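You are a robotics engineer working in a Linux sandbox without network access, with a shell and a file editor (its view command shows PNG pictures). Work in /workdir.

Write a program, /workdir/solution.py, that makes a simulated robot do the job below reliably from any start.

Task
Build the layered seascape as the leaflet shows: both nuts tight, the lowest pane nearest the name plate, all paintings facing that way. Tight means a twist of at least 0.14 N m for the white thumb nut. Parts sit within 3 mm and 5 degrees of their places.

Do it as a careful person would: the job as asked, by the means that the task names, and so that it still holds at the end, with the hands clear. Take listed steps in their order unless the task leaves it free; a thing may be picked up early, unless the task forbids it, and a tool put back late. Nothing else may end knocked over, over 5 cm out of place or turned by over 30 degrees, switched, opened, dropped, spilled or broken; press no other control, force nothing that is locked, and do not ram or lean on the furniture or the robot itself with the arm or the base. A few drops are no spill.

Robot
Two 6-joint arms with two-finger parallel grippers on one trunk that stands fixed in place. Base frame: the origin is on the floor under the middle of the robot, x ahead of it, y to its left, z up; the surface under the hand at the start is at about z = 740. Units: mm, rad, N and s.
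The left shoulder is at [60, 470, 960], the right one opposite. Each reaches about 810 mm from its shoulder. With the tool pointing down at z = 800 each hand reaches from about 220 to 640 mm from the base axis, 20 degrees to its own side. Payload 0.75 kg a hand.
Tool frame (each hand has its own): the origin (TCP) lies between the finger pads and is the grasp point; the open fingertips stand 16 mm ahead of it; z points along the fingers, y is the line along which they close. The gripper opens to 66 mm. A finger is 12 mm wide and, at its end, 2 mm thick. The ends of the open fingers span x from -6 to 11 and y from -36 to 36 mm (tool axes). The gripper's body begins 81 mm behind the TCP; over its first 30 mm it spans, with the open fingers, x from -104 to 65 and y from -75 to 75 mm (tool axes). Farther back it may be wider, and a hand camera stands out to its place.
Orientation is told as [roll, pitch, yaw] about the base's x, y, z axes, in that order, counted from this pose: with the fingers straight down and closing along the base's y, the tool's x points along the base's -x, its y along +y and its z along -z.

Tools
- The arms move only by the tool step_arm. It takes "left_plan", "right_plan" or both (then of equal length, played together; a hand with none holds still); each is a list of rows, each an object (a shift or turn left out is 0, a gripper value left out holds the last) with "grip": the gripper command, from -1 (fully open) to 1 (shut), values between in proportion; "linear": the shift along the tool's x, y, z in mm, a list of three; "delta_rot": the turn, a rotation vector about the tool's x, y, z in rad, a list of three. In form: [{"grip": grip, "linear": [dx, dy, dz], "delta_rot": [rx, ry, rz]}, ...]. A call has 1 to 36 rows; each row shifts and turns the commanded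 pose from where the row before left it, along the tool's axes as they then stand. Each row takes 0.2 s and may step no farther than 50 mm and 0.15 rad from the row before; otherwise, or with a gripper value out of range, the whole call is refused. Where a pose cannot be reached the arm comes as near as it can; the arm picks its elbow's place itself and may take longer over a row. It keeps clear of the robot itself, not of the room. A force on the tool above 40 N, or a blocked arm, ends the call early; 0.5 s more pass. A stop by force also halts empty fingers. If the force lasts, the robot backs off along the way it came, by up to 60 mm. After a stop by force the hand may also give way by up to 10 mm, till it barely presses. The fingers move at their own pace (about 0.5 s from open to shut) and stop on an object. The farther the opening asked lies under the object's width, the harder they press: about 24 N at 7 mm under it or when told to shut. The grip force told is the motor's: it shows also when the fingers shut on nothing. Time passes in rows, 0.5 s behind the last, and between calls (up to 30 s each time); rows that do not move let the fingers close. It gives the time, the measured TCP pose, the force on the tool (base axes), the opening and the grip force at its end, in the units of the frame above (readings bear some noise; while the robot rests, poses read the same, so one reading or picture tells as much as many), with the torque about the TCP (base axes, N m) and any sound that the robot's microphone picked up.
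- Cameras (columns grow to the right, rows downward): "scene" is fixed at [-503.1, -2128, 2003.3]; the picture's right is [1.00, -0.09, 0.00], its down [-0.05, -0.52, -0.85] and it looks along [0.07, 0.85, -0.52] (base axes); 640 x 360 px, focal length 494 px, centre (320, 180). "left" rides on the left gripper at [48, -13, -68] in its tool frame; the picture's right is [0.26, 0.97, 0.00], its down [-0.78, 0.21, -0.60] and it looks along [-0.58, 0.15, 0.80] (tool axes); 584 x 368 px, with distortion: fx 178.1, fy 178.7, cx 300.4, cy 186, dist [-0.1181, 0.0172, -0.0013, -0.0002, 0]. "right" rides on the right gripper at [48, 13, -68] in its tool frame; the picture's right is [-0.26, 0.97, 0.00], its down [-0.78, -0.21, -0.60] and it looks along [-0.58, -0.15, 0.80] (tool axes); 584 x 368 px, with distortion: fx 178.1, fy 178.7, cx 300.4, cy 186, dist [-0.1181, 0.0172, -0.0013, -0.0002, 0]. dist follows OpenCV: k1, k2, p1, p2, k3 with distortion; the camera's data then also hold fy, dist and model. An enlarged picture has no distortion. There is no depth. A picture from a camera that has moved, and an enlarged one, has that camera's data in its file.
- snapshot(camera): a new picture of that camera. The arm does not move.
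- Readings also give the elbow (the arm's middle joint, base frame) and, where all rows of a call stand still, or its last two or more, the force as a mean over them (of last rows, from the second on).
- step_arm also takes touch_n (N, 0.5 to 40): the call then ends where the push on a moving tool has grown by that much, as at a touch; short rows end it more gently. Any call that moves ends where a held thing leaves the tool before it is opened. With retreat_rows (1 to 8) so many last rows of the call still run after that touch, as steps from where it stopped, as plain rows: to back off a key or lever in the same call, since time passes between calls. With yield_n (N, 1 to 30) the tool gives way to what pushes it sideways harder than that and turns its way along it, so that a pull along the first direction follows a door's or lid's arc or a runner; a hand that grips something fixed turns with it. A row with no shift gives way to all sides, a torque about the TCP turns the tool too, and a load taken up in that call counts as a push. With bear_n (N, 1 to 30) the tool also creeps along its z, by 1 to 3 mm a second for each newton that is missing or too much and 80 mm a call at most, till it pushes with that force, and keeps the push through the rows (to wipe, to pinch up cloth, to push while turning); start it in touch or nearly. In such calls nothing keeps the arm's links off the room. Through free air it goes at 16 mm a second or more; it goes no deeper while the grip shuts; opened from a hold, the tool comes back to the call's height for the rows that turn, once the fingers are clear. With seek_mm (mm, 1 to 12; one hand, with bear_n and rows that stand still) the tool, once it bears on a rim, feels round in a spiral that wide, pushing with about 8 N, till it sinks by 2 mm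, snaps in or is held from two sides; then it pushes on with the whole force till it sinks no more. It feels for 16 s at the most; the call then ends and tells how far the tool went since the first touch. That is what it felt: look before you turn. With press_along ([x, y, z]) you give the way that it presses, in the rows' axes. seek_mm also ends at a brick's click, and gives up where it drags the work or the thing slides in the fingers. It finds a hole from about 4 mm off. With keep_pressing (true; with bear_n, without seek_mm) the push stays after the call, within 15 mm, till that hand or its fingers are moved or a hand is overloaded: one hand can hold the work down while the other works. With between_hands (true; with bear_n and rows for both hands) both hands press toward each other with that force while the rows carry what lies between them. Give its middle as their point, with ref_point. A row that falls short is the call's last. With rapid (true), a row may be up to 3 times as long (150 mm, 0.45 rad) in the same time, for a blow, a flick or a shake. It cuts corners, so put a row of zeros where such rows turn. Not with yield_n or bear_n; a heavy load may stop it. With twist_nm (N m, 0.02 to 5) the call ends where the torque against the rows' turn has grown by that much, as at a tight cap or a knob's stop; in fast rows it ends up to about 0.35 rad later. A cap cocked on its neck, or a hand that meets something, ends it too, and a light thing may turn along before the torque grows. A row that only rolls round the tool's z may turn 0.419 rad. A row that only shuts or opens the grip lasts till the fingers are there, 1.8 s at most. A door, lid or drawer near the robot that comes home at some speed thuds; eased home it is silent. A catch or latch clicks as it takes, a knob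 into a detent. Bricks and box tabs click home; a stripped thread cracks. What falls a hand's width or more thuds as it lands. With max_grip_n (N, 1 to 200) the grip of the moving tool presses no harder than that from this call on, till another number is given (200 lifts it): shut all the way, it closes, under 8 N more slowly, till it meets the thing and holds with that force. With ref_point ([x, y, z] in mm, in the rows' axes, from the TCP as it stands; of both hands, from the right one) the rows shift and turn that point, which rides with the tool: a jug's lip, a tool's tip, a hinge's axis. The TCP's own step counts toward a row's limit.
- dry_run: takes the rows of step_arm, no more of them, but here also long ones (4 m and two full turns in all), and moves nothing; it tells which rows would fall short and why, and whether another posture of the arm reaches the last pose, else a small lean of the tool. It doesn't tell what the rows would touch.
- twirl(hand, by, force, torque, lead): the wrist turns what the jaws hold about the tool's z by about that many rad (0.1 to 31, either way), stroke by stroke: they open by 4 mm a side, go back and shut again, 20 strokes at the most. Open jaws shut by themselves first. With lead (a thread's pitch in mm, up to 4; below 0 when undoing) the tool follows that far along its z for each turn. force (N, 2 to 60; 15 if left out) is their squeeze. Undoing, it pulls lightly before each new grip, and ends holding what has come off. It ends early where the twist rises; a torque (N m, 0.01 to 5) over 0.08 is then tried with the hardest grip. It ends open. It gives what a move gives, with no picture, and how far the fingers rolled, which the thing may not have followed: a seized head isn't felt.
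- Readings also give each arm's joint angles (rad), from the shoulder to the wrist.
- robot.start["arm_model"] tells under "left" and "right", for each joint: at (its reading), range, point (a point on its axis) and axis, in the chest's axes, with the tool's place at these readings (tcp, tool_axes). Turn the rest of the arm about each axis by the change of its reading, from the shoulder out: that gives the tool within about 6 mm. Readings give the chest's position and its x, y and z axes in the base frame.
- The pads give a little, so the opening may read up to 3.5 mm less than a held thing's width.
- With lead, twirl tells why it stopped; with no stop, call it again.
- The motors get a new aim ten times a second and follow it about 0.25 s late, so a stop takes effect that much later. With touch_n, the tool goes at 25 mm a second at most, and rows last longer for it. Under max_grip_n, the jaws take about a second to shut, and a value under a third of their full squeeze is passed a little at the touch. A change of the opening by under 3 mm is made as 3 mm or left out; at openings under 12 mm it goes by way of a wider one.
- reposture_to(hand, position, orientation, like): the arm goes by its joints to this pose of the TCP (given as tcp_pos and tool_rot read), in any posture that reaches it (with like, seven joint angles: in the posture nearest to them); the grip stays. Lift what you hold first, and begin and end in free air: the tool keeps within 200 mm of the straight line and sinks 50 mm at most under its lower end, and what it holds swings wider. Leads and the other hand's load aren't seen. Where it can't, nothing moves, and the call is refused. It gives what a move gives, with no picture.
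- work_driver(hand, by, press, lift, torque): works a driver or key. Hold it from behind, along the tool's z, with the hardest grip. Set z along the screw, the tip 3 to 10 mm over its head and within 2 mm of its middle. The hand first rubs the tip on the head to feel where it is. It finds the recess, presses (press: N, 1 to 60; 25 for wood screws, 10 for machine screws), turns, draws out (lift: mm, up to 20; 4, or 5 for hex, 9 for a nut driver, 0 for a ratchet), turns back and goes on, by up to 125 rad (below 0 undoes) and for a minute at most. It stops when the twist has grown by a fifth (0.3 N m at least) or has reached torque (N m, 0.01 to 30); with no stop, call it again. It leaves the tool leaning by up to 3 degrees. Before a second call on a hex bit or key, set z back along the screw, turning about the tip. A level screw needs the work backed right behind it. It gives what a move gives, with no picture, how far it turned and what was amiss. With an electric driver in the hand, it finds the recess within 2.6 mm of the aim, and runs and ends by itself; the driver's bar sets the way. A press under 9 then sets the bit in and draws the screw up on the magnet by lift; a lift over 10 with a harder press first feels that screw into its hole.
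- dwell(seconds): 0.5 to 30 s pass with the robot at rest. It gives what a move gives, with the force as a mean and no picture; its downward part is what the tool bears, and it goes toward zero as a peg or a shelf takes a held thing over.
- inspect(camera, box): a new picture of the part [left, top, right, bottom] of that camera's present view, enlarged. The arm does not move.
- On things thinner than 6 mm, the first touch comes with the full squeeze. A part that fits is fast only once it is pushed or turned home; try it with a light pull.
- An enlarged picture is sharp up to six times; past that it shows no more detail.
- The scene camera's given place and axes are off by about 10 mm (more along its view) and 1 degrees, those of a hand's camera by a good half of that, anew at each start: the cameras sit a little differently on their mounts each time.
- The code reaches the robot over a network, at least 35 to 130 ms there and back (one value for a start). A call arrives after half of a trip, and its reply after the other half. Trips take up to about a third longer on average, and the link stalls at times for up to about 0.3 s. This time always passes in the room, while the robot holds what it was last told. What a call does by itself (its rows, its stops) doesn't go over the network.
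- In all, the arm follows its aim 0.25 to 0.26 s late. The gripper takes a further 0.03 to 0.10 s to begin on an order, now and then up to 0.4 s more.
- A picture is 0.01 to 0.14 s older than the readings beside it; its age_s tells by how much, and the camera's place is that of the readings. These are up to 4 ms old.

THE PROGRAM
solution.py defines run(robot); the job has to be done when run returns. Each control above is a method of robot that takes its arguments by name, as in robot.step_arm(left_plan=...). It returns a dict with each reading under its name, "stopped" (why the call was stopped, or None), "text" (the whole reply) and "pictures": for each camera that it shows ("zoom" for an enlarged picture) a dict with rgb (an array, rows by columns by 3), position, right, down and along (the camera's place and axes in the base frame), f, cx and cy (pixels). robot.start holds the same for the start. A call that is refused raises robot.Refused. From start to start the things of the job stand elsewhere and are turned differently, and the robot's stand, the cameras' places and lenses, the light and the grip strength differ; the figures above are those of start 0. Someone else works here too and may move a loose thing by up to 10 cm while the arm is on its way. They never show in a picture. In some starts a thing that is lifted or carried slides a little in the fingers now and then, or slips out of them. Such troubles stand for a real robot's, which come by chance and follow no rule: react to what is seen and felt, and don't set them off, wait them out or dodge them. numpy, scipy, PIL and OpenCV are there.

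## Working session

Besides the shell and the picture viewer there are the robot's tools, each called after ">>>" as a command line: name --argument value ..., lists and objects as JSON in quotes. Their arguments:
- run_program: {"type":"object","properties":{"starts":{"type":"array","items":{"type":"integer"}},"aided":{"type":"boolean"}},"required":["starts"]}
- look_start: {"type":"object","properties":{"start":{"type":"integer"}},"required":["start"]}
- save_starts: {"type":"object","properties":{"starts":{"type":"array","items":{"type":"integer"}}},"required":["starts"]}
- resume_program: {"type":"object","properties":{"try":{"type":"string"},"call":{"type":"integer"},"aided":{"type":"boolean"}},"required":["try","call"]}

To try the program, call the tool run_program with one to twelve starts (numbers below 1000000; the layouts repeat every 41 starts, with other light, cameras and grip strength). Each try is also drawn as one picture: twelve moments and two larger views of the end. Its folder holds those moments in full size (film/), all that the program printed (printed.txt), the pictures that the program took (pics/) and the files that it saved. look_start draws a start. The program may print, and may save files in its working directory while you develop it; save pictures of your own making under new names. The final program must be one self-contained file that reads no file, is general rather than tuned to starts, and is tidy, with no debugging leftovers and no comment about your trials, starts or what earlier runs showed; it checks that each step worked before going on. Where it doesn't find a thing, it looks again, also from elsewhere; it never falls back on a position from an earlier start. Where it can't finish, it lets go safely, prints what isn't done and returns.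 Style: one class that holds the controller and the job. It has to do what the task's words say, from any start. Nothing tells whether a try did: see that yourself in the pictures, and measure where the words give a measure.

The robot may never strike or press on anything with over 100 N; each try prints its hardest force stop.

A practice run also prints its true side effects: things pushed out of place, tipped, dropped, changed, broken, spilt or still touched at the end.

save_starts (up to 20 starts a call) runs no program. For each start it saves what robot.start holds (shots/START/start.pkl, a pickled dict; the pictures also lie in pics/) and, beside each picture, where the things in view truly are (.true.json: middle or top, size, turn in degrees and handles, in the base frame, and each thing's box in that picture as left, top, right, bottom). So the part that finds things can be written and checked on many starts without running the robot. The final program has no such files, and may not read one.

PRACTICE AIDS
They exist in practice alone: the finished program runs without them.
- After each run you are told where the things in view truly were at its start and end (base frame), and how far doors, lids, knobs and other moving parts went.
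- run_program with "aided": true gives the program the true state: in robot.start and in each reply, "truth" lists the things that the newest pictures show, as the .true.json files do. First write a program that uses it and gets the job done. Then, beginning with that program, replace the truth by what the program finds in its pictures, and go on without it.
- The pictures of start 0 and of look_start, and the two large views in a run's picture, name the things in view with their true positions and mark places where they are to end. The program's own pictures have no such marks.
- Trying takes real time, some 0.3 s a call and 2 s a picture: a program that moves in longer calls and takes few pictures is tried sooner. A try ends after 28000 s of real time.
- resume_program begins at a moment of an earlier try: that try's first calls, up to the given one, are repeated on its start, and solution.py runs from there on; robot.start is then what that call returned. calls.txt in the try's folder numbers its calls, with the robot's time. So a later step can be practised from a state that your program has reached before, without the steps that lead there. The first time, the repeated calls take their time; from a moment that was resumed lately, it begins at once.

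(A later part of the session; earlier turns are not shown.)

```bash
cd /workdir && sed -n 170,435p src/b_shapes.py; sed -n 1,50p src/c_core.py
```

```text
    shape = model([rod(0, 0, (7.9, 0), (7.9, 3.1), sides=32),
                   rod(0, 0, (7.9, 3.1), (10.35, 5.3), (10.35, 16.6), (9.1, 18), sides=32)])
    shape.smooth = shape.points[:, 2] < 17.9
    return shape


def pane_model(height, colour, skyline, *lines):
    """A pane of glass. Its painting is on the face toward -y and shows from both sides.

    It comes with points all over the main colour and points just round it.
    """
    def on_face(points):
        return np.insert(np.array(points, float), 1, -2.5, 1)
    outline = np.vstack([skyline, [(58.5, 1.5), (-58.5, 1.5)], skyline[:1]])
    shape = model([box(-60, 60, -2.5, 2.5, 0, height)], map(on_face, (outline, *lines)), seen_from=(Y, -Y))
    x = np.r_[-66, np.linspace(-53, 53, 10), 66]
    top = np.interp(x, *np.transpose(skyline))
    z = np.vstack([0 * x - 6, np.outer(np.linspace(0.1, 0.92, 7), top), top + 8])
    points, inside = on_face(np.c_[np.tile(x, 9), z.ravel()]), np.pad(np.ones((7, 10), bool), 1).ravel()
    shape.painted, shape.border, shape.tint, shape.hulls = points[inside], points[~inside], tint(colour), []
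    return shape


def board_model():
    """The felt of the board with the pairs of strips that hold the panes."""
    strips = [box(x + 3.1 * s, x + 10.9 * s, y - 35, y + 35, 0, 11.7) for x, y in HOLDERS for s in (1, -1)]
    return model([box(-273, 273, -378.5, 378.5, -0.5, 0)] + strips, step=4, coarse=strips)


def leaflet_model():
    """The leaflet on its stand; z runs up the sheet."""
    return model([box(0, 12, -210, 210, 0, 300)], step=8)


LEAFLET_ON_BOARD = pose(radians(28) * Y, 76 * X)


def finger_corners(side, opening):
    """The wedge of a finger and the bulge behind it, in the tool frame."""
    waist = [[-13.8, 3.4, -20], [12, 3.4, -20], [15.7, 19, -20], [-12, 19, -20]]
    wedge = np.vstack([box(-1, 9, 0, 1.7, 16.2, 16.2), waist])
    bulge = np.vstack([waist, box(-27, 29, 5, 31, -76, -40)])
    return [(corners + opening / 2 * Y) * [1, side, 1] for corners in (wedge, bulge)]


# The hand in the tool frame: slide, both cameras, wrist.
HAND_SOLIDS = [box(-22, 26, -77, 77, -102, -76), box(20, 66, -26, 26, -92, -64),
               box(-114, -40, -24, 24, -137, -90), box(-42, 42, -42, 42, -245, -102)]
HAND_CLOUD = np.vstack([cloud(corners, 20) for corners in HAND_SOLIDS + [box(-25, 25, -60, 60, -76, 16)]])
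PINCH = np.array([3.0, 0, 9])               # where the pads bear


def hand_solids(opening):
    return finger_corners(1, opening) + finger_corners(-1, opening) + HAND_SOLIDS


def grasps(offsets, heights, turns, leans):
    """Tool poses in a thing's frame. The jaws close level; an upright tool is near its own axis."""
    offset, height, turn, lean = (a.ravel() for a in np.meshgrid(offsets, heights, turns, radians(leans)))
    pinch = PINCH - np.outer(lean == 0, PINCH * X / 2)
    return move(np.outer(offset, X) + np.outer(height, Z)) @ spin(Z, turn) @ spin(Y, lean) @ DOWN @ move(-pinch)


def side_grasps(height):
    """Grasps of a pane by either side, square to it or aslant, from deep to shallow."""
    one_side = grasps((49, 53, 57), np.linspace(13, height - 13, 5), 0, (65, 90, 115))
    return np.vstack([spin(Z, side) @ one_side @ spin(Z, jaws) for side in (0, pi) for jaws in (0, pi)])


def fingers_model(opening):
    """The outlines of the two fingertips, which are very bold."""
    shape = model([finger_corners(side, opening)[0] for side in (1, -1)], step=1.5)
    shape.smooth[:], shape.bold = True, 0.7
    near_tip = shape.points[:, 2] > -10
    for field in ("points", "along", "left", "right", "smooth"):
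        setattr(shape, field, getattr(shape, field)[near_tip])
    return shape


# ---------------------------------------------------------------- pictures

CLEAR_RAY = np.array([-0.17, 0, 0.985])     # the middle of what a hand camera sees beside the fingers


def project(view, points, lens):
    """Pixels of points given in the camera's frame; lens holds the errors of focal length and centre."""
    xy = points[..., :2] / np.maximum(points[..., 2:], 1e-3)
    r2 = np.minimum((xy * xy).sum(-1, keepdims=True), 25)
    k1, k2, p1, p2, k3 = view.dist
    a, b = xy[..., :1], xy[..., 1:]
    xy = xy * (1 + r2 * (k1 + r2 * (k2 + r2 * k3))) + np.concatenate(
        [2 * p1 * a * b + p2 * (r2 + 2 * a * a), p1 * (r2 + 2 * b * b) + 2 * p2 * a * b], -1)
    return (xy * (1 + lens[..., :1]) + lens[..., 1:]) * view.focal + view.centre


def sample(image, pixels):
    return cv2.remap(image, pixels[..., 0].astype(np.float32), pixels[..., 1].astype(np.float32),
                     cv2.INTER_LINEAR, borderMode=cv2.BORDER_REPLICATE)


def in_sight(view, points, lens, blockers):
    """Which points of the camera's frame the picture shows."""
    pixels = project(view, points, lens)
    shown = (points[:, 2] > 15) & (pixels > 3).all(1) & (pixels < np.array(view.image.shape[1::-1]) - 4).all(1)
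    for hulls, M in blockers:
        back = inv(M)
        shown[shown] = ~hidden(hulls, back[:3, 3], carry(back, points[shown]))
    return shown


def likeness(view, pane, felt, wood):
    """How well each pixel has the pane's main colour: from the front, and paler through the glass.

    The pixels of felt count as grey. Those round the pixels of wood, which may have the same colour, tell little.
    """
    tints = tint(cv2.GaussianBlur(view.image, (0, 0), 1))
    tints -= np.median(sample(tints, felt[None])[0], 0)
    own = np.array([pane.tint, pane.tint / 3 + GLASS_TINT])
    miss = norm(tints[:, :, None] - own, axis=3) / np.minimum(0.025 + 0.5 * norm(own, axis=1), 0.27)
    most = np.ones(miss.shape[:2])
    for pixel in wood.astype(int):
        cv2.circle(most, pixel.tolist(), 3, 0.3, -1)
    return np.minimum(1 / (1 + miss ** 4), most[..., None]).astype(np.float32)


def visible_edges(view, shape, M, lens, blockers):
    """The shape's edges in the picture, and how each moves across itself with the pose and the lens.

    Drawn lines don't count where their face is seen edge on.
    """
    eye = inv(M)[:3, 3]
    rays, drawn = eye - shape.points, abs((shape.left * shape.right).sum(1)) > 0.9999
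    least = 0.22 * drawn * norm(rays, axis=1)
    left, right = ((rays * normals).sum(1) >= least for normals in (shape.left, shape.right))
    pick = np.flatnonzero(np.where(shape.smooth, left != right, left | right))
    pick = pick[in_sight(view, carry(M, shape.points[pick]), lens, blockers)]
    pick = pick[~hidden(shape.hulls, eye, shape.points[pick])]
    if len(pick) < 8:
        return None
    points = shape.points[pick]
    pixels = project(view, carry(M, points), lens)
    along = project(view, carry(M, points + shape.along[pick]), lens) - pixels
    length = norm(along, axis=1) + 1e-9
    normal = along[:, ::-1] * [1, -1] / length[:, None]
    nudges = np.diag([1e-5] * 3 + [1e-3] * 3 + [1e-5] * 3)
    moved = project(view, carry(M @ untwist(nudges[:, :6]), points), lens + nudges[:, None, 6:])
    return Record(pixels=pixels, normal=normal, weight=np.minimum(length, 6) / 6,
                  slope=((moved - pixels) * normal).sum(2).T / nudges.diagonal())


def edge_peaks(view, edges, reach, bold):
    """Offsets and strengths of the best few picture edges across each model edge; a bold one counts in full."""
    offsets = np.arange(-reach - 1.5, reach + 1.51, 0.5)
    across = edges.pixels[:, None] + offsets[:, None] * edges.normal[:, None]
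    along = (edges.normal[:, ::-1] * [1, -1])[:, None]
    profile = sum(sample(view.image, across + k * along) for k in (-1.5, -0.5, 0.5, 1.5)) / 4
    change = norm(profile[:, 4:] - profile[:, :-4], axis=2)
    before, here, after = change[:, :-2], change[:, 1:-1], change[:, 2:]
    contrast = here / (profile[:, 3:-3].mean(2) + 70)
    strength = np.where((here > before) & (here >= after), np.clip((contrast - 0.025) / bold, 0, 1), 0)
    offset = offsets[3:-3] + 0.25 * (before - after) / np.minimum(before - 2 * here + after, -1e-6)
    best = np.argsort(-(strength > 0).astype(float) * contrast, axis=1)[:, :3 + int(reach / 8)]
    return np.take_along_axis(offset, best, 1), np.take_along_axis(strength, best, 1)


def fit_edges(view, shape, M, lens, spread, blockers):
    """Fits a shape expected at M in the camera's frame; spread is the covariance of pose and lens.

    Gives the pose and lens found, the share of the edges that the picture
    bears out, and what the picture alone tells about the nine numbers.
    """
    rng = np.random.default_rng(0)
    prior = inv(spread)
    gone = np.zeros(9)
    for width, starts in ((1.0, 80), (0.3, 24), (0.0, 1), (0.0, 1)):
        edges = visible_edges(view, shape, M, lens, blockers)
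        if edges is None:
            return None
        J = edges.slope
        doubt = width * np.percentile(np.sqrt((J @ spread * J).sum(1)), 80)
        reach = np.clip(round(3 * doubt), 3, 50)
        offset, strength = edge_peaks(view, edges, reach, shape.bold)
        steps = rng.standard_normal((starts, 9)) @ np.linalg.cholesky(spread).T * width
        steps[0] = 0
        for scale in np.geomspace(np.clip(doubt / 2, 1.2, 8), 1.0, 8 if width else 3):
            miss = offset - (steps @ J.T)[:, :, None]
            pull = strength / (1 + (miss / scale) ** 2) ** 2
            miss = np.take_along_axis(miss, pull.argmax(2)[..., None], 2)[..., 0]
            pull = pull.max(2) * edges.weight / scale ** 2
            information = (pull[..., None] * J).transpose(0, 2, 1) @ J
            push = (pull * miss) @ J
            step = np.linalg.solve(information + prior, (push - (steps + gone) @ prior)[..., None])[..., 0]
            steps += step
        miss = offset - (steps @ J.T)[:, :, None]
        support = (strength * np.exp(-(miss / 1.2) ** 2)).max(2) @ edges.weight
        best = np.argmax(support - 0.5 * ((steps + gone) @ prior * (steps + gone)).sum(1))
        M, lens, gone = M @ untwist(steps[best, :6]), lens + steps[best, 6:], gone + steps[best]
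    return Record(pose=M, lens=lens, share=support[0] / edges.weight.sum(), size=edges.weight.sum(),
                  information=information[0], push=push[0] - information[0] @ step[0],
                  surprise=np.sqrt(gone @ prior @ gone))


CELL = 2.5                                  # of the top view of the table
GRID = np.stack(np.meshgrid(np.arange(170, 850, CELL), np.arange(-520, 680, CELL), indexing="ij"), -1)


def warmth(logs):
    return logs[..., 0] - logs[..., 2]


def whiteness(logs):
    return logs[..., 2] - 0.5 * abs(warmth(logs) - 0.1)


def brownness(logs):
    return 0.7 * warmth(logs) - logs[..., 1]


def patches(feature, known, size, gap, yaws, count):
    """Rectangles in a top view where the feature is higher than on all four sides: (contrast, x, y, yaw)."""
    side = int(norm(feature.shape)) + 1
    half, rim = np.array(size) / 2 / CELL, 3
    best, best_yaw = np.full(feature.shape, -9.0), np.zeros(feature.shape)
    for yaw in yaws:
        turn = cv2.getRotationMatrix2D((feature.shape[1] / 2, feature.shape[0] / 2), -degrees(yaw), 1)
        turn[:, 2] += side / 2 - np.array(feature.shape[::-1]) / 2
        layers = cv2.warpAffine(np.dstack([feature * known, known, feature ** 2 * known]).astype(np.float32),
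                                turn, (side, side))
        inner = cv2.blur(layers, tuple(int(h * 0.85) * 2 + 1 for h in half[::-1]))
        mean = inner[..., 0] / (inner[..., 1] + 1e-6)
        rough = np.sqrt(np.maximum(inner[..., 2] / (inner[..., 1] + 1e-6) - mean ** 2, 0))
        steps = []
        for axis in (0, 1):
            kernel = [rim, rim]
            kernel[axis] = int(half[1 - axis]) * 2 + 1
            strip = cv2.blur(layers[..., :2], tuple(kernel))
            for sign in (1, -1):
                beside = np.roll(strip, sign * round(half[axis] + gap / CELL + rim / 2), axis)
                steps.append((mean * beside[..., 1] - beside[..., 0]) / np.maximum(beside[..., 1], 0.5))
        score = (np.min(steps, 0) + np.mean(steps, 0) - rough) / 2 * (inner[..., 1] > 0.5)
        score = cv2.warpAffine(score, turn, feature.shape[::-1], flags=cv2.WARP_INVERSE_MAP | cv2.INTER_LINEAR)
        best_yaw[score > best], best = yaw, np.maximum(best, score)
    found = []
    for _ in range(count):
        cell = np.unravel_index(best.argmax(), best.shape)
        found.append((best[cell], *GRID[cell], best_yaw[cell]))
        best[norm(GRID - GRID[cell], axis=2) < max(size) / 4 + 12] = -9
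    return found


def find_board(warm, known):
    """Where the felt's rim and the holders best fit a top view of warmth."""
    side = np.arange(-270.0, 100, 5)
    rims = [(np.c_[side, 0 * side + 380 * s], [0, s]) for s in (1, -1)]
    rims.append((np.c_[np.full(150, -275.0), np.linspace(-375, 375, 150)], [-1, 0]))
    rims += [(np.c_[np.full(12, x - 11.0), np.linspace(y - 25, y + 25, 12)], [1, 0]) for x, y in HOLDERS]
    warmer, colder = (np.vstack([points + 6 * s * np.array(way) for points, way in rims]) for s in (1, -1))
    warm = np.where(known, np.clip(warm, -0.1, 0.6), 0.25).astype(np.float32)
    best = (-np.inf,)
    for yaw in radians(np.arange(-30, 30.1, 1.5)):
        kernel = np.zeros((401, 401), np.float32)
        for points, sign in ((warmer, 1), (colder, -1)):
            np.add.at(kernel, tuple(np.round(points @ spin(Z, yaw)[:2, :2].T / CELL + 200).astype(int).T), sign)
        score = cv2.filter2D(warm, -1, cv2.GaussianBlur(kernel, (0, 0), 1), borderType=cv2.BORDER_REPLICATE)
        best = max(best, (score.max(), *GRID[np.unravel_index(score.argmax(), score.shape)], yaw))
    return flat(*best[1:])


# Prior spread of an arm's errors: joint zeros, sag, shoulder, camera mount, lens, passing slack.
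ARM_SPREAD = np.r_[[0.025] * 3, [0.035] * 2, 0.05, 0.002, 0.003, 0.02, 0.02, 0.004, 0.004, 2.0,
                   [0.01] * 3, 4.0, 4.0, 9.0, 0.01, 0.01, 0.01, 0.0012, 0.0015, 0.0015, [0.003] * 3]
ZEROS, SAG, ROOT, MOUNT, LENS, SLACK = (slice(a, b) for a, b in itertools.pairwise((0, 6, 10, 13, 19, 22, 28)))

# What no single fit is trusted beyond: turn, shift, lens (as variances).
FIT_FLOOR = np.array([0.0015] * 3 + [0.15] * 3 + [0.001] * 3) ** 2


def resting(M, shift, yaw, tilt=0.003):
    """Covariance of the pose of a thing that lies on something level, or with a greater tilt, on anything."""
    return spread_about(inv(move(M[:3, 3])) @ M, [tilt, tilt, yaw, shift, shift, 80 * tilt])


def spread_about(M, deviations):
    """Covariance of a thing's pose M, from deviations about the axes of the frame that M is given in."""
    change = adjoint(inv(M)) * deviations
    return change @ change.T


IN_HOLDER = np.diag([0.003, 0.003, 0.005, 2.0, 0.5, 0.3]) ** 2
LEANING = spread_about(move(-6 * Z), [0.04, 0, 0, 0, 0, 0])             # of a pane in a slot
IN_SEAT = np.diag([0.004, 0.003, 0.004, 0.4, 0.4, 0.2]) ** 2
ASKEW = np.diag([0.04, 0.03, 0.01, 1.0, 1.0, 2.0]) ** 2    # of a thing that may have missed its seat
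SLIP = np.array([0.003, 0.03, 0.003, 2.0, 0.15, 2.0])      # of a held thing, about the tool's axes

# Where the left hand looks from: x, y, z, and in degrees its yaw and its lean ahead and outward.
SURVEY = ((310, 320, 1000, 0, 0, 0), (330, 200, 960, 70, 10, -20), (320, 120, 990, 20, 12, 0),
          (400, 130, 1000, -90, 0, 0), (440, 110, 980, -30, 25, -15), (600, 280, 1010, -90, 18, 0),
          (480, 330, 1010, -20, 5, 0))


HOVER = 35.0                                # the hand looks from this far over a grasp
SPREAD = 16.0                               # the jaws open this much wider than a thing
SCOOP_OPENING = 38.0                        # of the jaws, as one finger slips under a lying pane
STROKE = 2.75                               # the wrist rolls this far to either side
NUT_TWIST = 0.14                            # N m
FREE_RUN = 36.0                             # a nut surely turns this far before it meets the rail

LEANS = np.arange(-56, 57, 8)               # of the tool in a grasp, in degrees

BAR_SEATS = flat(0, 0, np.array([0, pi]), CHANNEL_FLOOR)


def rail_seat(side):
    return flat(0, side * (PIN_Y - RAIL_HOLE_Y), (1 - side) * pi / 2, DECK)
```

```bash
cd /workdir && cat src/d_motion.py src/e_find.py
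```

```text
    # ------------------------------------------------------------ motion

    def lag(self, hand, q, way):
        """How far the aim must lead each joint, against its weight and its friction."""
        weight, trim = weight_torques(hand, q), self.arms[hand].trim
        friction = JOINT_FRICTION + 0.00155 * abs(weight) * [0, 1, 0, 0, 0, 0]
        return weight * JOINT_GIVE + way * friction + (trim[0] * (1 - way) + trim[1] * (1 + way)) / 2

    def aim_for(self, hand, q, way):
        return np.clip(q + self.lag(hand, q, way), AIM_LOW, AIM_HIGH)

    def sync(self, hand):
        """Sets the aim outright, in free air; rows only tell how it changes."""
        arm = self.arms[hand]
        aim = self.aim_for(hand, arm.q, 0)
        M = forward(hand, aim) @ DOWN
        try:
            reply = self.call("reposture_to", hand=hand, position=M[:3, 3].tolist(),
                              orientation=Rotation.from_matrix(M[:3, :3]).as_euler("xyz").tolist(),
                              like=list(self.reply[hand + "_joint angles"]))
        except self.robot.Refused:
            return
        arm.aim, arm.way, arm.synced = aim, np.zeros(6), not reply["stopped"]

    def play(self, hand, rows, aim):
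        """Plays rows that end at this aim. False after a stop or a shortfall, which leave the arm where it is."""
        arm = self.arms[hand]
        arm.aim = aim
        for first in range(0, len(rows), 36):
            reply = self.call("step_arm", **{hand + "_plan": rows[first:first + 36]})
            short = "out of reach" in reply["text"]
            if short:
                arm.failed.append(forward(hand, aim))
            if short or reply["stopped"]:
                arm.aim, arm.way, arm.synced = self.aim_for(hand, arm.q, 0), np.zeros(6), False
            for name, each in self.arms.items():
                if each.held is not None and not self.holding(name, each.held):
                    raise LookupError(f"the {each.held.name} has left the fingers")
            if short or reply["stopped"]:
                return False
        return True

    def drive(self, hand, path, pace=1.0, free=True, grip=None, swings=None):
        """Moves through these joint readings. In free air, learns from where the arm comes to rest.

        swings are turns of the wrist's joints that are laid over the last stretch.
        """
        arm = self.arms[hand]
        q, aims = arm.q, [arm.aim]
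        for target in path:
            way = np.where(abs(target - q) > WORTH_TURNING, np.sign(target - q), arm.way)
            if (way != arm.way)[1:3].any():
                aims.append(self.aim_for(hand, q, way))
            aims.append(self.aim_for(hand, target, way))
            q, arm.way = target, way
        if swings is not None:
            arm.way[3:] = 0
            shares = np.minimum(np.linspace(0.1, 1.3, len(swings)), 1)[:, None]
            aims[-1:] = (aims[-2] + shares * (self.aim_for(hand, q, arm.way) - aims[-2])
                         + swings + np.sign(swings.round(4)) * JOINT_FRICTION)
        rows = [row for a, b in itertools.pairwise(aims) for row in rows_between(hand, a, b, pace)]
        if grip is not None:
            rows[0]["grip"] = grip
        arrived = self.play(hand, rows + [{}], aims[-1])
        if arrived and free:
            learnt = np.where([arm.way <= 0, arm.way > 0], 0.3, 0.1) * np.clip(q - arm.q, -0.02, 0.02)
            arm.trim = np.clip(arm.trim + learnt, -0.02, 0.02)
        return arrived

    def glide(self, hand, poses, **options):
        """Moves the tool through these poses, straight from each to the next."""
        path = np.vstack([line(a, b) for a, b in itertools.pairwise([self.tool(hand), *poses])])
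        return self.drive(hand, self.joints(hand, path), **options)

    def lower(self, hand, goal, sway=(0, 0)):
        """A short step that may meet something; false if the tool stays above the goal.

        The wrist meanwhile sways the held thing in shrinking loops, so far along and across itself.
        """
        if any(sway):
            wrist, thing = carry(goal, -200 * Z), goal @ self.arms[hand].held.pose
            angles = np.arange(18) * pi / 2
            loops = np.c_[np.cos(angles), np.sin(angles)] * sway * np.r_[np.linspace(1.1, 0.3, 17), 0][:, None]
            lever = thing[:3, 3] - wrist
            turns = np.cross(lever, loops @ thing[:3, :2].T) / (lever @ lever)
            swings = backward(hand, pose(turns, wrist) @ move(-wrist) @ goal) - backward(hand, goal)
            arrived = self.drive(hand, self.joints(hand, goal[None]), free=False, swings=swings)
        else:
            arrived = self.glide(hand, [goal], pace=0.3, free=False)
        return arrived and (self.tool(hand) - goal)[2, 3] < 3.5

    def obstacles(self, *skip):
        """Points on all things that stand on the table or the base, but these."""
        return np.vstack([np.empty((0, 3))] + [
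            carry(self.frame(thing), thing.shape.cloud) for thing in self.things
            if self.known(thing) and not isinstance(thing.carrier, str) and not any(thing is s for s in skip)])

    def around(self, hand):
        """Points on everything that this hand must not touch on its way."""
        other = self.arms[OTHER[hand]]
        load = [] if other.held is None else [carry(other.held.pose, other.held.shape.cloud)]
        return np.vstack([self.obstacles(), carry(self.tool(OTHER[hand]), np.vstack([HAND_CLOUD] + load))])

    def ground(self, points):
        """Height of the felt, the table or the robot's stand under these points, or of what may lie far out."""
        if not self.known(self.board):
            return FLOOR + 130 + 0 * points[..., 0]
        beyond = (abs(carry(inv(self.frame(self.board)), points)[..., :2]) - [275, 380]).max(-1)
        table = np.where(beyond < 0, FLOOR, TABLE + np.clip((beyond - 40) / 5, 0, 60))
        return np.where(points[..., 0] < 182, 862, table)

    def clearance(self, tools, opening, points, load=None):
        """Least gap round a hand at each of these poses; load holds the corners of what it carries."""
        solids = hand_solids(opening) + ([] if load is None else [load])
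        corners = carry(tools, np.vstack(solids))
        gaps = (corners[..., 2] - self.ground(corners)).min(1) + 5
        hulls = [planes_of(corners).astype(np.float32) for corners in solids]
        for number, tool in enumerate(tools):
            local = carry(inv(tool), points).astype(np.float32)
            local = local[(abs(local[:, :2]) < 160).all(1) & (local[:, 2] < 170)]
            for planes in hulls:
                gaps[number] = (planes[:, :3] @ local.T + planes[:, 3:]).max(0).min(initial=gaps[number])
        return gaps

    def travel(self, hand, goal, grip=None):
        """Goes to a pose in free air, over whatever is in the way."""
        if not self.arms[hand].synced:
            self.sync(hand)
        held = self.arms[hand].held
        load = None if held is None else carry(held.pose, held.shape.corners)
        opening = self.opening(hand) if grip is None else max(self.opening(hand), 33 * (1 - grip))
        start, points, best = self.tool(hand), self.around(hand), (-np.inf, None)
        for rise in (None, 0, 25, 50, 80, 110, 150, 200):
            if rise is None:
                path = self.joints(hand, np.array([goal]))
            else:
                top = max(start[2, 3], goal[2, 3]) + rise
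                up, down = (within_reach(hand, move((top - M[2, 3]) * Z) @ M) for M in (start, goal))
                path = self.joints(hand, np.vstack([line(start, up, 60), [down], line(down, goal, 60)]))
            dense = np.vstack([np.linspace(a, b, 2 + int(abs(b - a).max() / 0.04))
                               for a, b in itertools.pairwise([self.arms[hand].q, *path])])
            gaps = self.clearance(self.tool(hand, dense), opening, points, load)
            moved = np.r_[0, np.cumsum(norm(np.diff(self.tool(hand, dense)[:, :3, 3], axis=0), axis=1))]
            wanted = np.minimum(18, np.minimum(gaps[0] + 0.1 * moved, gaps[-1] + 0.1 * (moved[-1] - moved)) - 2)
            if (gaps - wanted).min() > best[0]:
                best = (gaps - wanted).min(), path
            if best[0] >= 0:
                break
        return self.drive(hand, best[1], pace=1.0 if held is None else 0.8, grip=grip)

    def withdraw(self, hand):
        """Takes the hand out of the other one's way."""
        rest = flat(300, 330 * SIDE[hand], 0, 1000) @ DOWN
        if norm(self.tool(hand)[:3, 3] - rest[:3, 3]) > 30:
            self.travel(hand, rest)

    def grip(self, hand, opening):
        """Sets the opening; 0 is the full squeeze."""
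        self.play(hand, [{"grip": grip_for(opening)}], self.arms[hand].aim)

    def roll(self, hand, goal, opening=None, pace=1.0):
        """Turns the last joint alone to this roll. Before a new opening, the other joints are set at rest."""
        arm = self.arms[hand]
        aim, rows = arm.aim, []
        if opening is not None:
            aim, arm.way = self.aim_for(hand, arm.q, 0), np.zeros(6)
            rows = rows_between(hand, arm.aim, aim) + [{"grip": grip_for(opening)}]
        angle = goal + SIDE[hand] * aim[5]
        count = int(abs(angle) / 0.41 / pace) + 1
        rows += [{"delta_rot": [0, 0, angle / count]}] * count
        return self.play(hand, rows, np.r_[aim[:5], -SIDE[hand] * goal])

    def roll_at(self, hand, M):
        """How far the last joint is rolled with the tool at M."""
        return -SIDE[hand] * self.joints(hand, M)[5]

    def twist_felt(self, hand):
        """The torque against a clockwise roll."""
        return -reading_pose(self.reply, hand)[:3, 2] @ self.reply[hand + "_moment"]

    def wound_back(self, hand, M):
        """The turn about the upright that leaves a tool at M a full stroke to roll."""
        return spin(Z, STROKE + self.roll_at(hand, M))

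    def lookout(self, target, distance, toward, points):
        """An empty hand and a pose, clear of the points, from which its camera sees the target about that way."""
        leans = radians([[x, y, 0] for x in range(-60, 61, 12) for y in range(-60, 61, 12) if np.hypot(x, y) < 65])
        turns = (pose(leans)[:, None] @ spin(Z, np.arange(12) * pi / 6) @ DOWN).reshape(-1, 4, 4)
        turns, ranges = np.tile(turns, (3, 1, 1)), np.repeat([1, 1.3, 1.7], len(turns))
        rays = carry(turns, CLEAR_RAY)
        eyes = target - distance * ranges[:, None] * rays
        blocked = np.zeros(len(eyes), bool)
        for thing in filter(self.known, self.things):
            back = inv(self.frame(thing))
            blocked |= hidden(thing.shape.outer, carry(back, target), carry(back, eyes)) & ~hidden(
                thing.shape.outer, carry(back, target), carry(back, target - rays))
        options = []
        for hand, arm in self.arms.items():
            tools = move(eyes - carry(turns, arm.wide.mount[:3, 3])) @ turns
            cost = (self.effort(hand, tools) + 0.4 * norm(backward(hand, tools) - arm.q, axis=1) + 3 * ranges
                    + 6 * norm(rays - toward / norm(toward), axis=1) + np.where(blocked, np.inf, 0))
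            for batch in np.argsort(cost)[:600].reshape(-1, 20) if arm.held is None else ():
                free = batch[np.isfinite(cost[batch]) & (self.clearance(tools[batch], 66, points) > 20)]
                if len(free):
                    options.append((cost[free[0]], hand, tools[free[0]]))
                    break
        return min(options, key=lambda option: option[0])[1:] if options else None

    def view_from(self, target, distance, toward=-Z, points=None):
        """Takes the camera of an empty hand to where it sees this point, and gives its picture."""
        found = self.lookout(target, distance, toward, self.obstacles())
        if found is None:
            return None
        hand, tool = found
        self.make_room(hand, tool)
        self.travel(hand, tool, grip=-1)
        return self.photograph(hand, points)

    def make_room(self, hand, tool):
        """Withdraws the other hand if it is empty and near this one's way."""
        gap = min(SIDE[hand] * (M - self.tool(OTHER[hand]))[1, 3] for M in (tool, self.tool(hand)))
        if gap < 300 and self.arms[OTHER[hand]].held is None:
            self.withdraw(OTHER[hand])

    # ------------------------------------------------------------ finding things

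    def top_view(self, views, height):
        """Log colours of the plane at this height as seen from above, and where they are known."""
        points = np.dstack([GRID, np.full(GRID.shape[:2], height)])
        layers, weights = [], []
        for view in views:
            camera, lens = self.camera(view), self.lens(view)
            local = carry(inv(camera), points)
            coarse = local[1::3, 1::3]
            shown = in_sight(view, coarse.reshape(-1, 3), lens, self.blockers(view, None))
            shown = cv2.resize(shown.reshape(coarse.shape[:2]).astype(np.uint8), GRID.shape[1::-1])
            feather = np.clip(cv2.distanceTransform(shown, cv2.DIST_L2, 3) / 6 - 0.3, 0, 1)
            steep = (camera[2, 3] - height) / norm(local, axis=2)
            weights.append(feather * steep ** 8 * (steep > 0.4))
            layers.append(np.log(sample(view.image, project(view, local, lens)) + 10))
        layers, weights = np.array(layers), np.array(weights)[..., None]
        total = weights.sum(0) + 1e-9
        rough = (layers * weights).sum(0) / total
        for layer, weight in zip(layers, weights[..., 0]):
            if (weight > 0.05).any():
                layer -= np.median((layer - rough)[weight > 0.05], axis=0)
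        return (layers * weights).sum(0) / total, total[..., 0] > 1e-4

    def match(self, thing, views, poses, shift, yaw, tilt=0.003):
        """Takes the thing to lie about at whichever of these poses the pictures bear out best, if any."""
        former, best = thing.pose, (-np.inf, None)
        for M in poses:
            thing.pose, spread, fits = M, resting(M, shift, yaw, tilt), []
            for view in views:
                fit = self.sight(view, thing.shape, lambda _: M, self.blockers(view, thing), spread)
                if self.telling(view, thing, fit):
                    fits.append((fit.size, fit.share, self.camera(view) @ fit.pose))
            merit = sum(size * (share - 0.6) for size, share, _ in fits)
            if merit > best[0] and sum(size * (share - thing.least_share - 0.1) for size, share, _ in fits) > 0:
                found = max(fits, key=lambda fit: fit[0])[2]
                best = merit, found if tilt > 0.01 else slid(M, found)
        if best[1] is None:
            thing.pose = former
            return False
        self.put(thing, None, best[1], resting(best[1], 1.5 * shift, yaw, tilt))
        return any([self.see(view, thing) for view in views])

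    def survey(self):
        """Pictures of the whole table from high up, in postures that also tell the arms' errors."""
        views = []
        for hand in SIDE:
            self.withdraw(hand)
        for hand, side in SIDE.items():
            if self.arms[hand].held is None:
                for x, y, z, yaw, ahead, out in SURVEY:
                    lean = radians([out * side, -ahead, 0])
                    self.travel(hand, pose(lean, (x, y * side, z)) @ spin(Z, radians(yaw * side)) @ DOWN, grip=-1)
                    views.append(self.photograph(hand))
                self.see_fingers(*views[-len(SURVEY):])
                self.withdraw(hand)
        return views

    def find_base(self, views):
        """Finds the base, but for a half turn."""
        spots = []
        for view in views:
            logs, known = self.top_view([view], FLOOR + DECK)
            spots += [(*spot, view) for spot in patches(np.clip(warmth(logs), 0, 1), known, (165, 165), 22,
                                                        radians(np.arange(0, 90, 15)), 1)]
        spots.sort(key=lambda spot: -spot[0])
        for _, x, y, yaw, view in spots:
            if self.match(self.base, [view], flat(x, y, yaw + np.arange(4) * pi / 2), 8, 0.12):
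                if sum(bool(self.see(spot[-1], self.base)) for spot in spots if spot[-1] is not view) >= 2:
                    return True
        self.base.pose = None
        return False

    def find_name_plate(self):
        """Turns the base's frame so that the name plate is toward its -x."""
        y, z = np.meshgrid(np.linspace(-1, 1, 15), np.linspace(5, 11, 4))
        patch = np.stack([np.full(y.size, -92), y.ravel(), z.ravel()], 1)
        for turn in sorted((0, pi), key=lambda turn: -np.cos(yaw_of(self.base.pose) + turn)) * 2:
            face = self.base.pose @ spin(Z, turn)
            view = self.view_from(carry(face, (-92, 0, 12)), 170, face[:3, 0] - Z)
            if view is None or not self.see(view, self.base, resting(self.base.pose, 2, 0.01)):
                continue
            tones = []
            for points in (patch * [1, 26, 1], patch * [1, 25, 1] + 62 * np.outer(np.sign(y), Y)):
                local = carry(inv(self.camera(view)) @ self.base.pose @ spin(Z, turn), points)
                local = local[in_sight(view, local, self.lens(view), self.blockers(view, None))]
                if len(local) > 15:
                    colours = sample(view.image, project(view, local, self.lens(view))[None])
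                    tones.append(np.median(warmth(np.log(colours + 10))))
            if len(tones) == 2 and tones[1] > 0.25 and not 0.45 < tones[0] / tones[1] < 0.7:
                half = spin(Z, turn + pi * (tones[0] > 0.6 * tones[1]))
                self.base.pose = self.base.pose @ half
                self.cov[self.base.block] = adjoint(half) @ self.cov[self.base.block]
                self.cov[:, self.base.block] = self.cov[:, self.base.block] @ adjoint(half).T
                return
        raise RuntimeError("the name plate can't be seen")

    def find_board(self, views):
        logs, known = self.top_view(views, FLOOR + 4)
        M = find_board(warmth(logs), known)
        self.put(self.board, None, M, resting(M, 4, 0.015))
        self.put(self.leaflet, self.board, LEAFLET_ON_BOARD, 0)
        for pane, (x, y) in zip(self.panes, HOLDERS):
            pane.origin = self.board, flat(x, y, -pi / 2, 0)
            self.put(pane, *pane.origin, IN_HOLDER + LEANING)
        return sum(bool(self.see(view, self.board)) for view in views) >= 3

    def spots(self, thing, views):
        """Where the pictures show something like this thing, on the table or else on the base: x, y, yaw, height."""
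        points = np.dstack([GRID, 0 * GRID[..., 0]])
        local = carry(inv(self.frame(self.board)), points)
        on_table = (local[..., 0] > -305) & (abs(local[..., 1]) < np.where(local[..., 0] < 50, 480, 405))
        on_base = (abs(carry(inv(self.base.pose), points)[..., :2]) < 115).all(2)
        size = np.ptp(thing.shape.corners, axis=0)[:2] - 4
        yaws = radians([0, 45] if thing.kind == "nut" else np.arange(0, 180, 6))
        twins = [self.frame(other)[:2, 3] for other in self.things
                 if other is not thing and other.name == thing.name and self.known(other)]
        for height, area, least, count in ((0, on_table, 0.05, 5), (DECK, on_base, 0.2, 2),
                                           (DECK + RAIL_HEIGHT, on_base, 0.2, 2)):
            logs, known = self.top_view(views, FLOOR + height + 12)
            known = cv2.erode((known & area).astype(np.uint8), np.ones((5, 5))) > 0
            for contrast, x, y, yaw in patches(thing.feature(logs), known, size, 3 + size[1] / 3.5, yaws, count):
                if contrast > least and all(norm(twin - (x, y)) > 20 for twin in twins):
                    yield x, y, yaw, FLOOR + height

    def match_along(self, thing, view, tilt=0.003):
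        """The notches of a rail and the lamps of the bar repeat: tries the loose part some of them farther along."""
        if thing.kind in ("rail", "bar") and thing.carrier is None:
            self.match(thing, [view], thing.pose @ move(np.outer(np.arange(-4, 5), PITCH * X)), 1.5, 0.015, tilt)

    def examine(self, thing, x, y, yaw, height, tilt=0.003, toward=-Z):
        """Looks at a spot from near by; true if the thing lies there, in any way.

        A second match about the place found settles which side is up.
        """
        length = np.ptp(thing.shape.corners, axis=0).max()
        spot, square = np.array([x, y, height]), box(-1, 1, -1, 1, 0, 0)
        view = self.view_from(spot + 12 * Z, 170 + length / 4, toward, spot + (35 + length / 4) * square)
        heights = {height} if height > FLOOR else set(np.minimum(self.ground(spot + 6 * square), FLOOR))
        for shift, turn in ((5, 0.12), (2.5, 0.04)):
            poses = []
            for roll, height in itertools.product(range(4), heights):
                turns = (0, pi) if thing.kind != "nut" else np.arange(12) * pi / 6 if roll == 1 else (0,)
                poses += [flat(x, y, yaw + more, height) @ lying(thing.shape, roll) for more in turns]
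            if view is None or not self.match(thing, [view], move(60 * tilt * Z) @ poses, shift, turn, tilt):
                return False
            self.match_along(thing, view, tilt)
            (x, y, _), yaw = carry(thing.pose, thing.shape.middle), yaw_of(thing.pose)
        return True

    def on_board(self, view, points):
        """The pixels of those of these points on the board that the picture shows."""
        points = carry(inv(self.camera(view)) @ self.frame(self.board), points)
        return project(view, points[in_sight(view, points, self.lens(view), [])], self.lens(view))

    def find_pane(self, pane, views, last):
        """Finds a pane that stands or has fallen near where it was last: first its main colour, then its edges.

        These may now be dim, with the painting under the glass.
        """
        def cover(poses):
            total = (np.minimum(carry(poses, shape.corners)[..., 2].min(1) - TABLE, 0) / 50
                     - (norm((poses - last)[:, :2, 3], axis=1) / 250) ** 2)
            for view, image in zip(views, images):
                M = inv(self.camera(view)) @ poses
                ray = carry(M, shape.middle)
                facing = (ray * M[:, :3, 1]).sum(1) / norm(ray, axis=1)
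                inside, outside = (sample(image, project(view, carry(M, points), self.lens(view))).mean(1)
                                   for points in (shape.painted, shape.border))
                total += abs(facing) * np.maximum(np.where(facing > 0, *(inside - 0.7 * outside).T) - 0.3, -0.1)
            return total

        shape, rng = pane.shape, np.random.default_rng(0)
        centre, shape.bold = move(shape.painted.mean(0)), 0.05
        felt = cloud(box(-260, 260, -370, 370, 0, 0), 20)
        images = [likeness(view, shape, self.on_board(view, felt), self.on_board(view, self.board.shape.cloud))
                  for view in views]
        x, y, yaw = rng.normal([*last[:2, 3], yaw_of(last)], [65, 65, 0.4], (4000, 3)).T
        poses = flat(x, y, yaw, FLOOR + rng.exponential(25, 4000)) @ spin(X, rng.uniform(-1.9, 1.9, 4000)) @ inv(centre)
        for size in np.geomspace(12, 1, 16):
            best = poses[np.argsort(-cover(poses))[:40]]
            steps = untwist(rng.normal(0, size * np.repeat([0.015, 0.7], 3), (20, 40, 6)))
            poses = np.vstack([best, *(best @ centre @ steps @ inv(centre))])
        return self.match(pane, views, [last, best[0], best[0] @ centre @ spin(X, pi) @ inv(centre)], 4, 0.06, 0.06)

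    def search(self, thing, views):
        """Finds a thing that lies on the table: in these pictures, or else in new ones of all the table."""
        last = self.frame(thing) if self.known(thing) else None
        for tilt in (0.003, 0.003, 0.12):
            thing.pose = None
            if thing is self.base:
                if self.find_base(views):
                    return self.find_name_plate()
            elif thing.kind == "pane":
                if self.find_pane(thing, views, last):
                    return
            elif views and any(self.examine(thing, *spot, tilt, toward)
                               for toward in (-Z, 0.6 * X - Z) for spot in self.spots(thing, views)):
                return
            views = self.survey()
        raise RuntimeError(f"the {thing.name} can't be found")

    def locate(self, thing):
        """Looks from several sides at the place where a thing is missed, and then searches for it.

        A loose part may have rolled over, and a loose pane is easily mistaken for its neighbours.
        """
        last, loose = self.frame(thing), thing.carrier is None and thing is not self.base
        top = np.r_[carry(last, thing.shape.middle)[:2], carry(last, thing.shape.cloud)[:, 2].max()]
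        ways, distance, views = np.array([X, Y, -Y, -X]) - 2.5 * Z, 250, []
        if thing.kind == "pane":
            ways, distance = carry(spin(Z, yaw_of(last)), np.array([Y, -Y, Y + X, Y - X]) - 1.5 * Z), 190
            if loose:
                top[2], distance = (top[2] + FLOOR) / 2, 210
        elif loose and self.examine(thing, *top[:2], yaw_of(last), FLOOR):
            return
        for view in filter(None, (self.view_from(top, distance, way) for way in ways)):
            views.append(view)
            if loose:
                self.see(view, self.board)
            elif thing is self.base:
                if self.check(view, thing) or self.match(thing, views, [last], 6, 0.08):
                    return
            elif self.check(view, thing.carrier) and self.see(view, thing, ASKEW + self.unrest(thing)):
                return
        self.search(thing, views)
```

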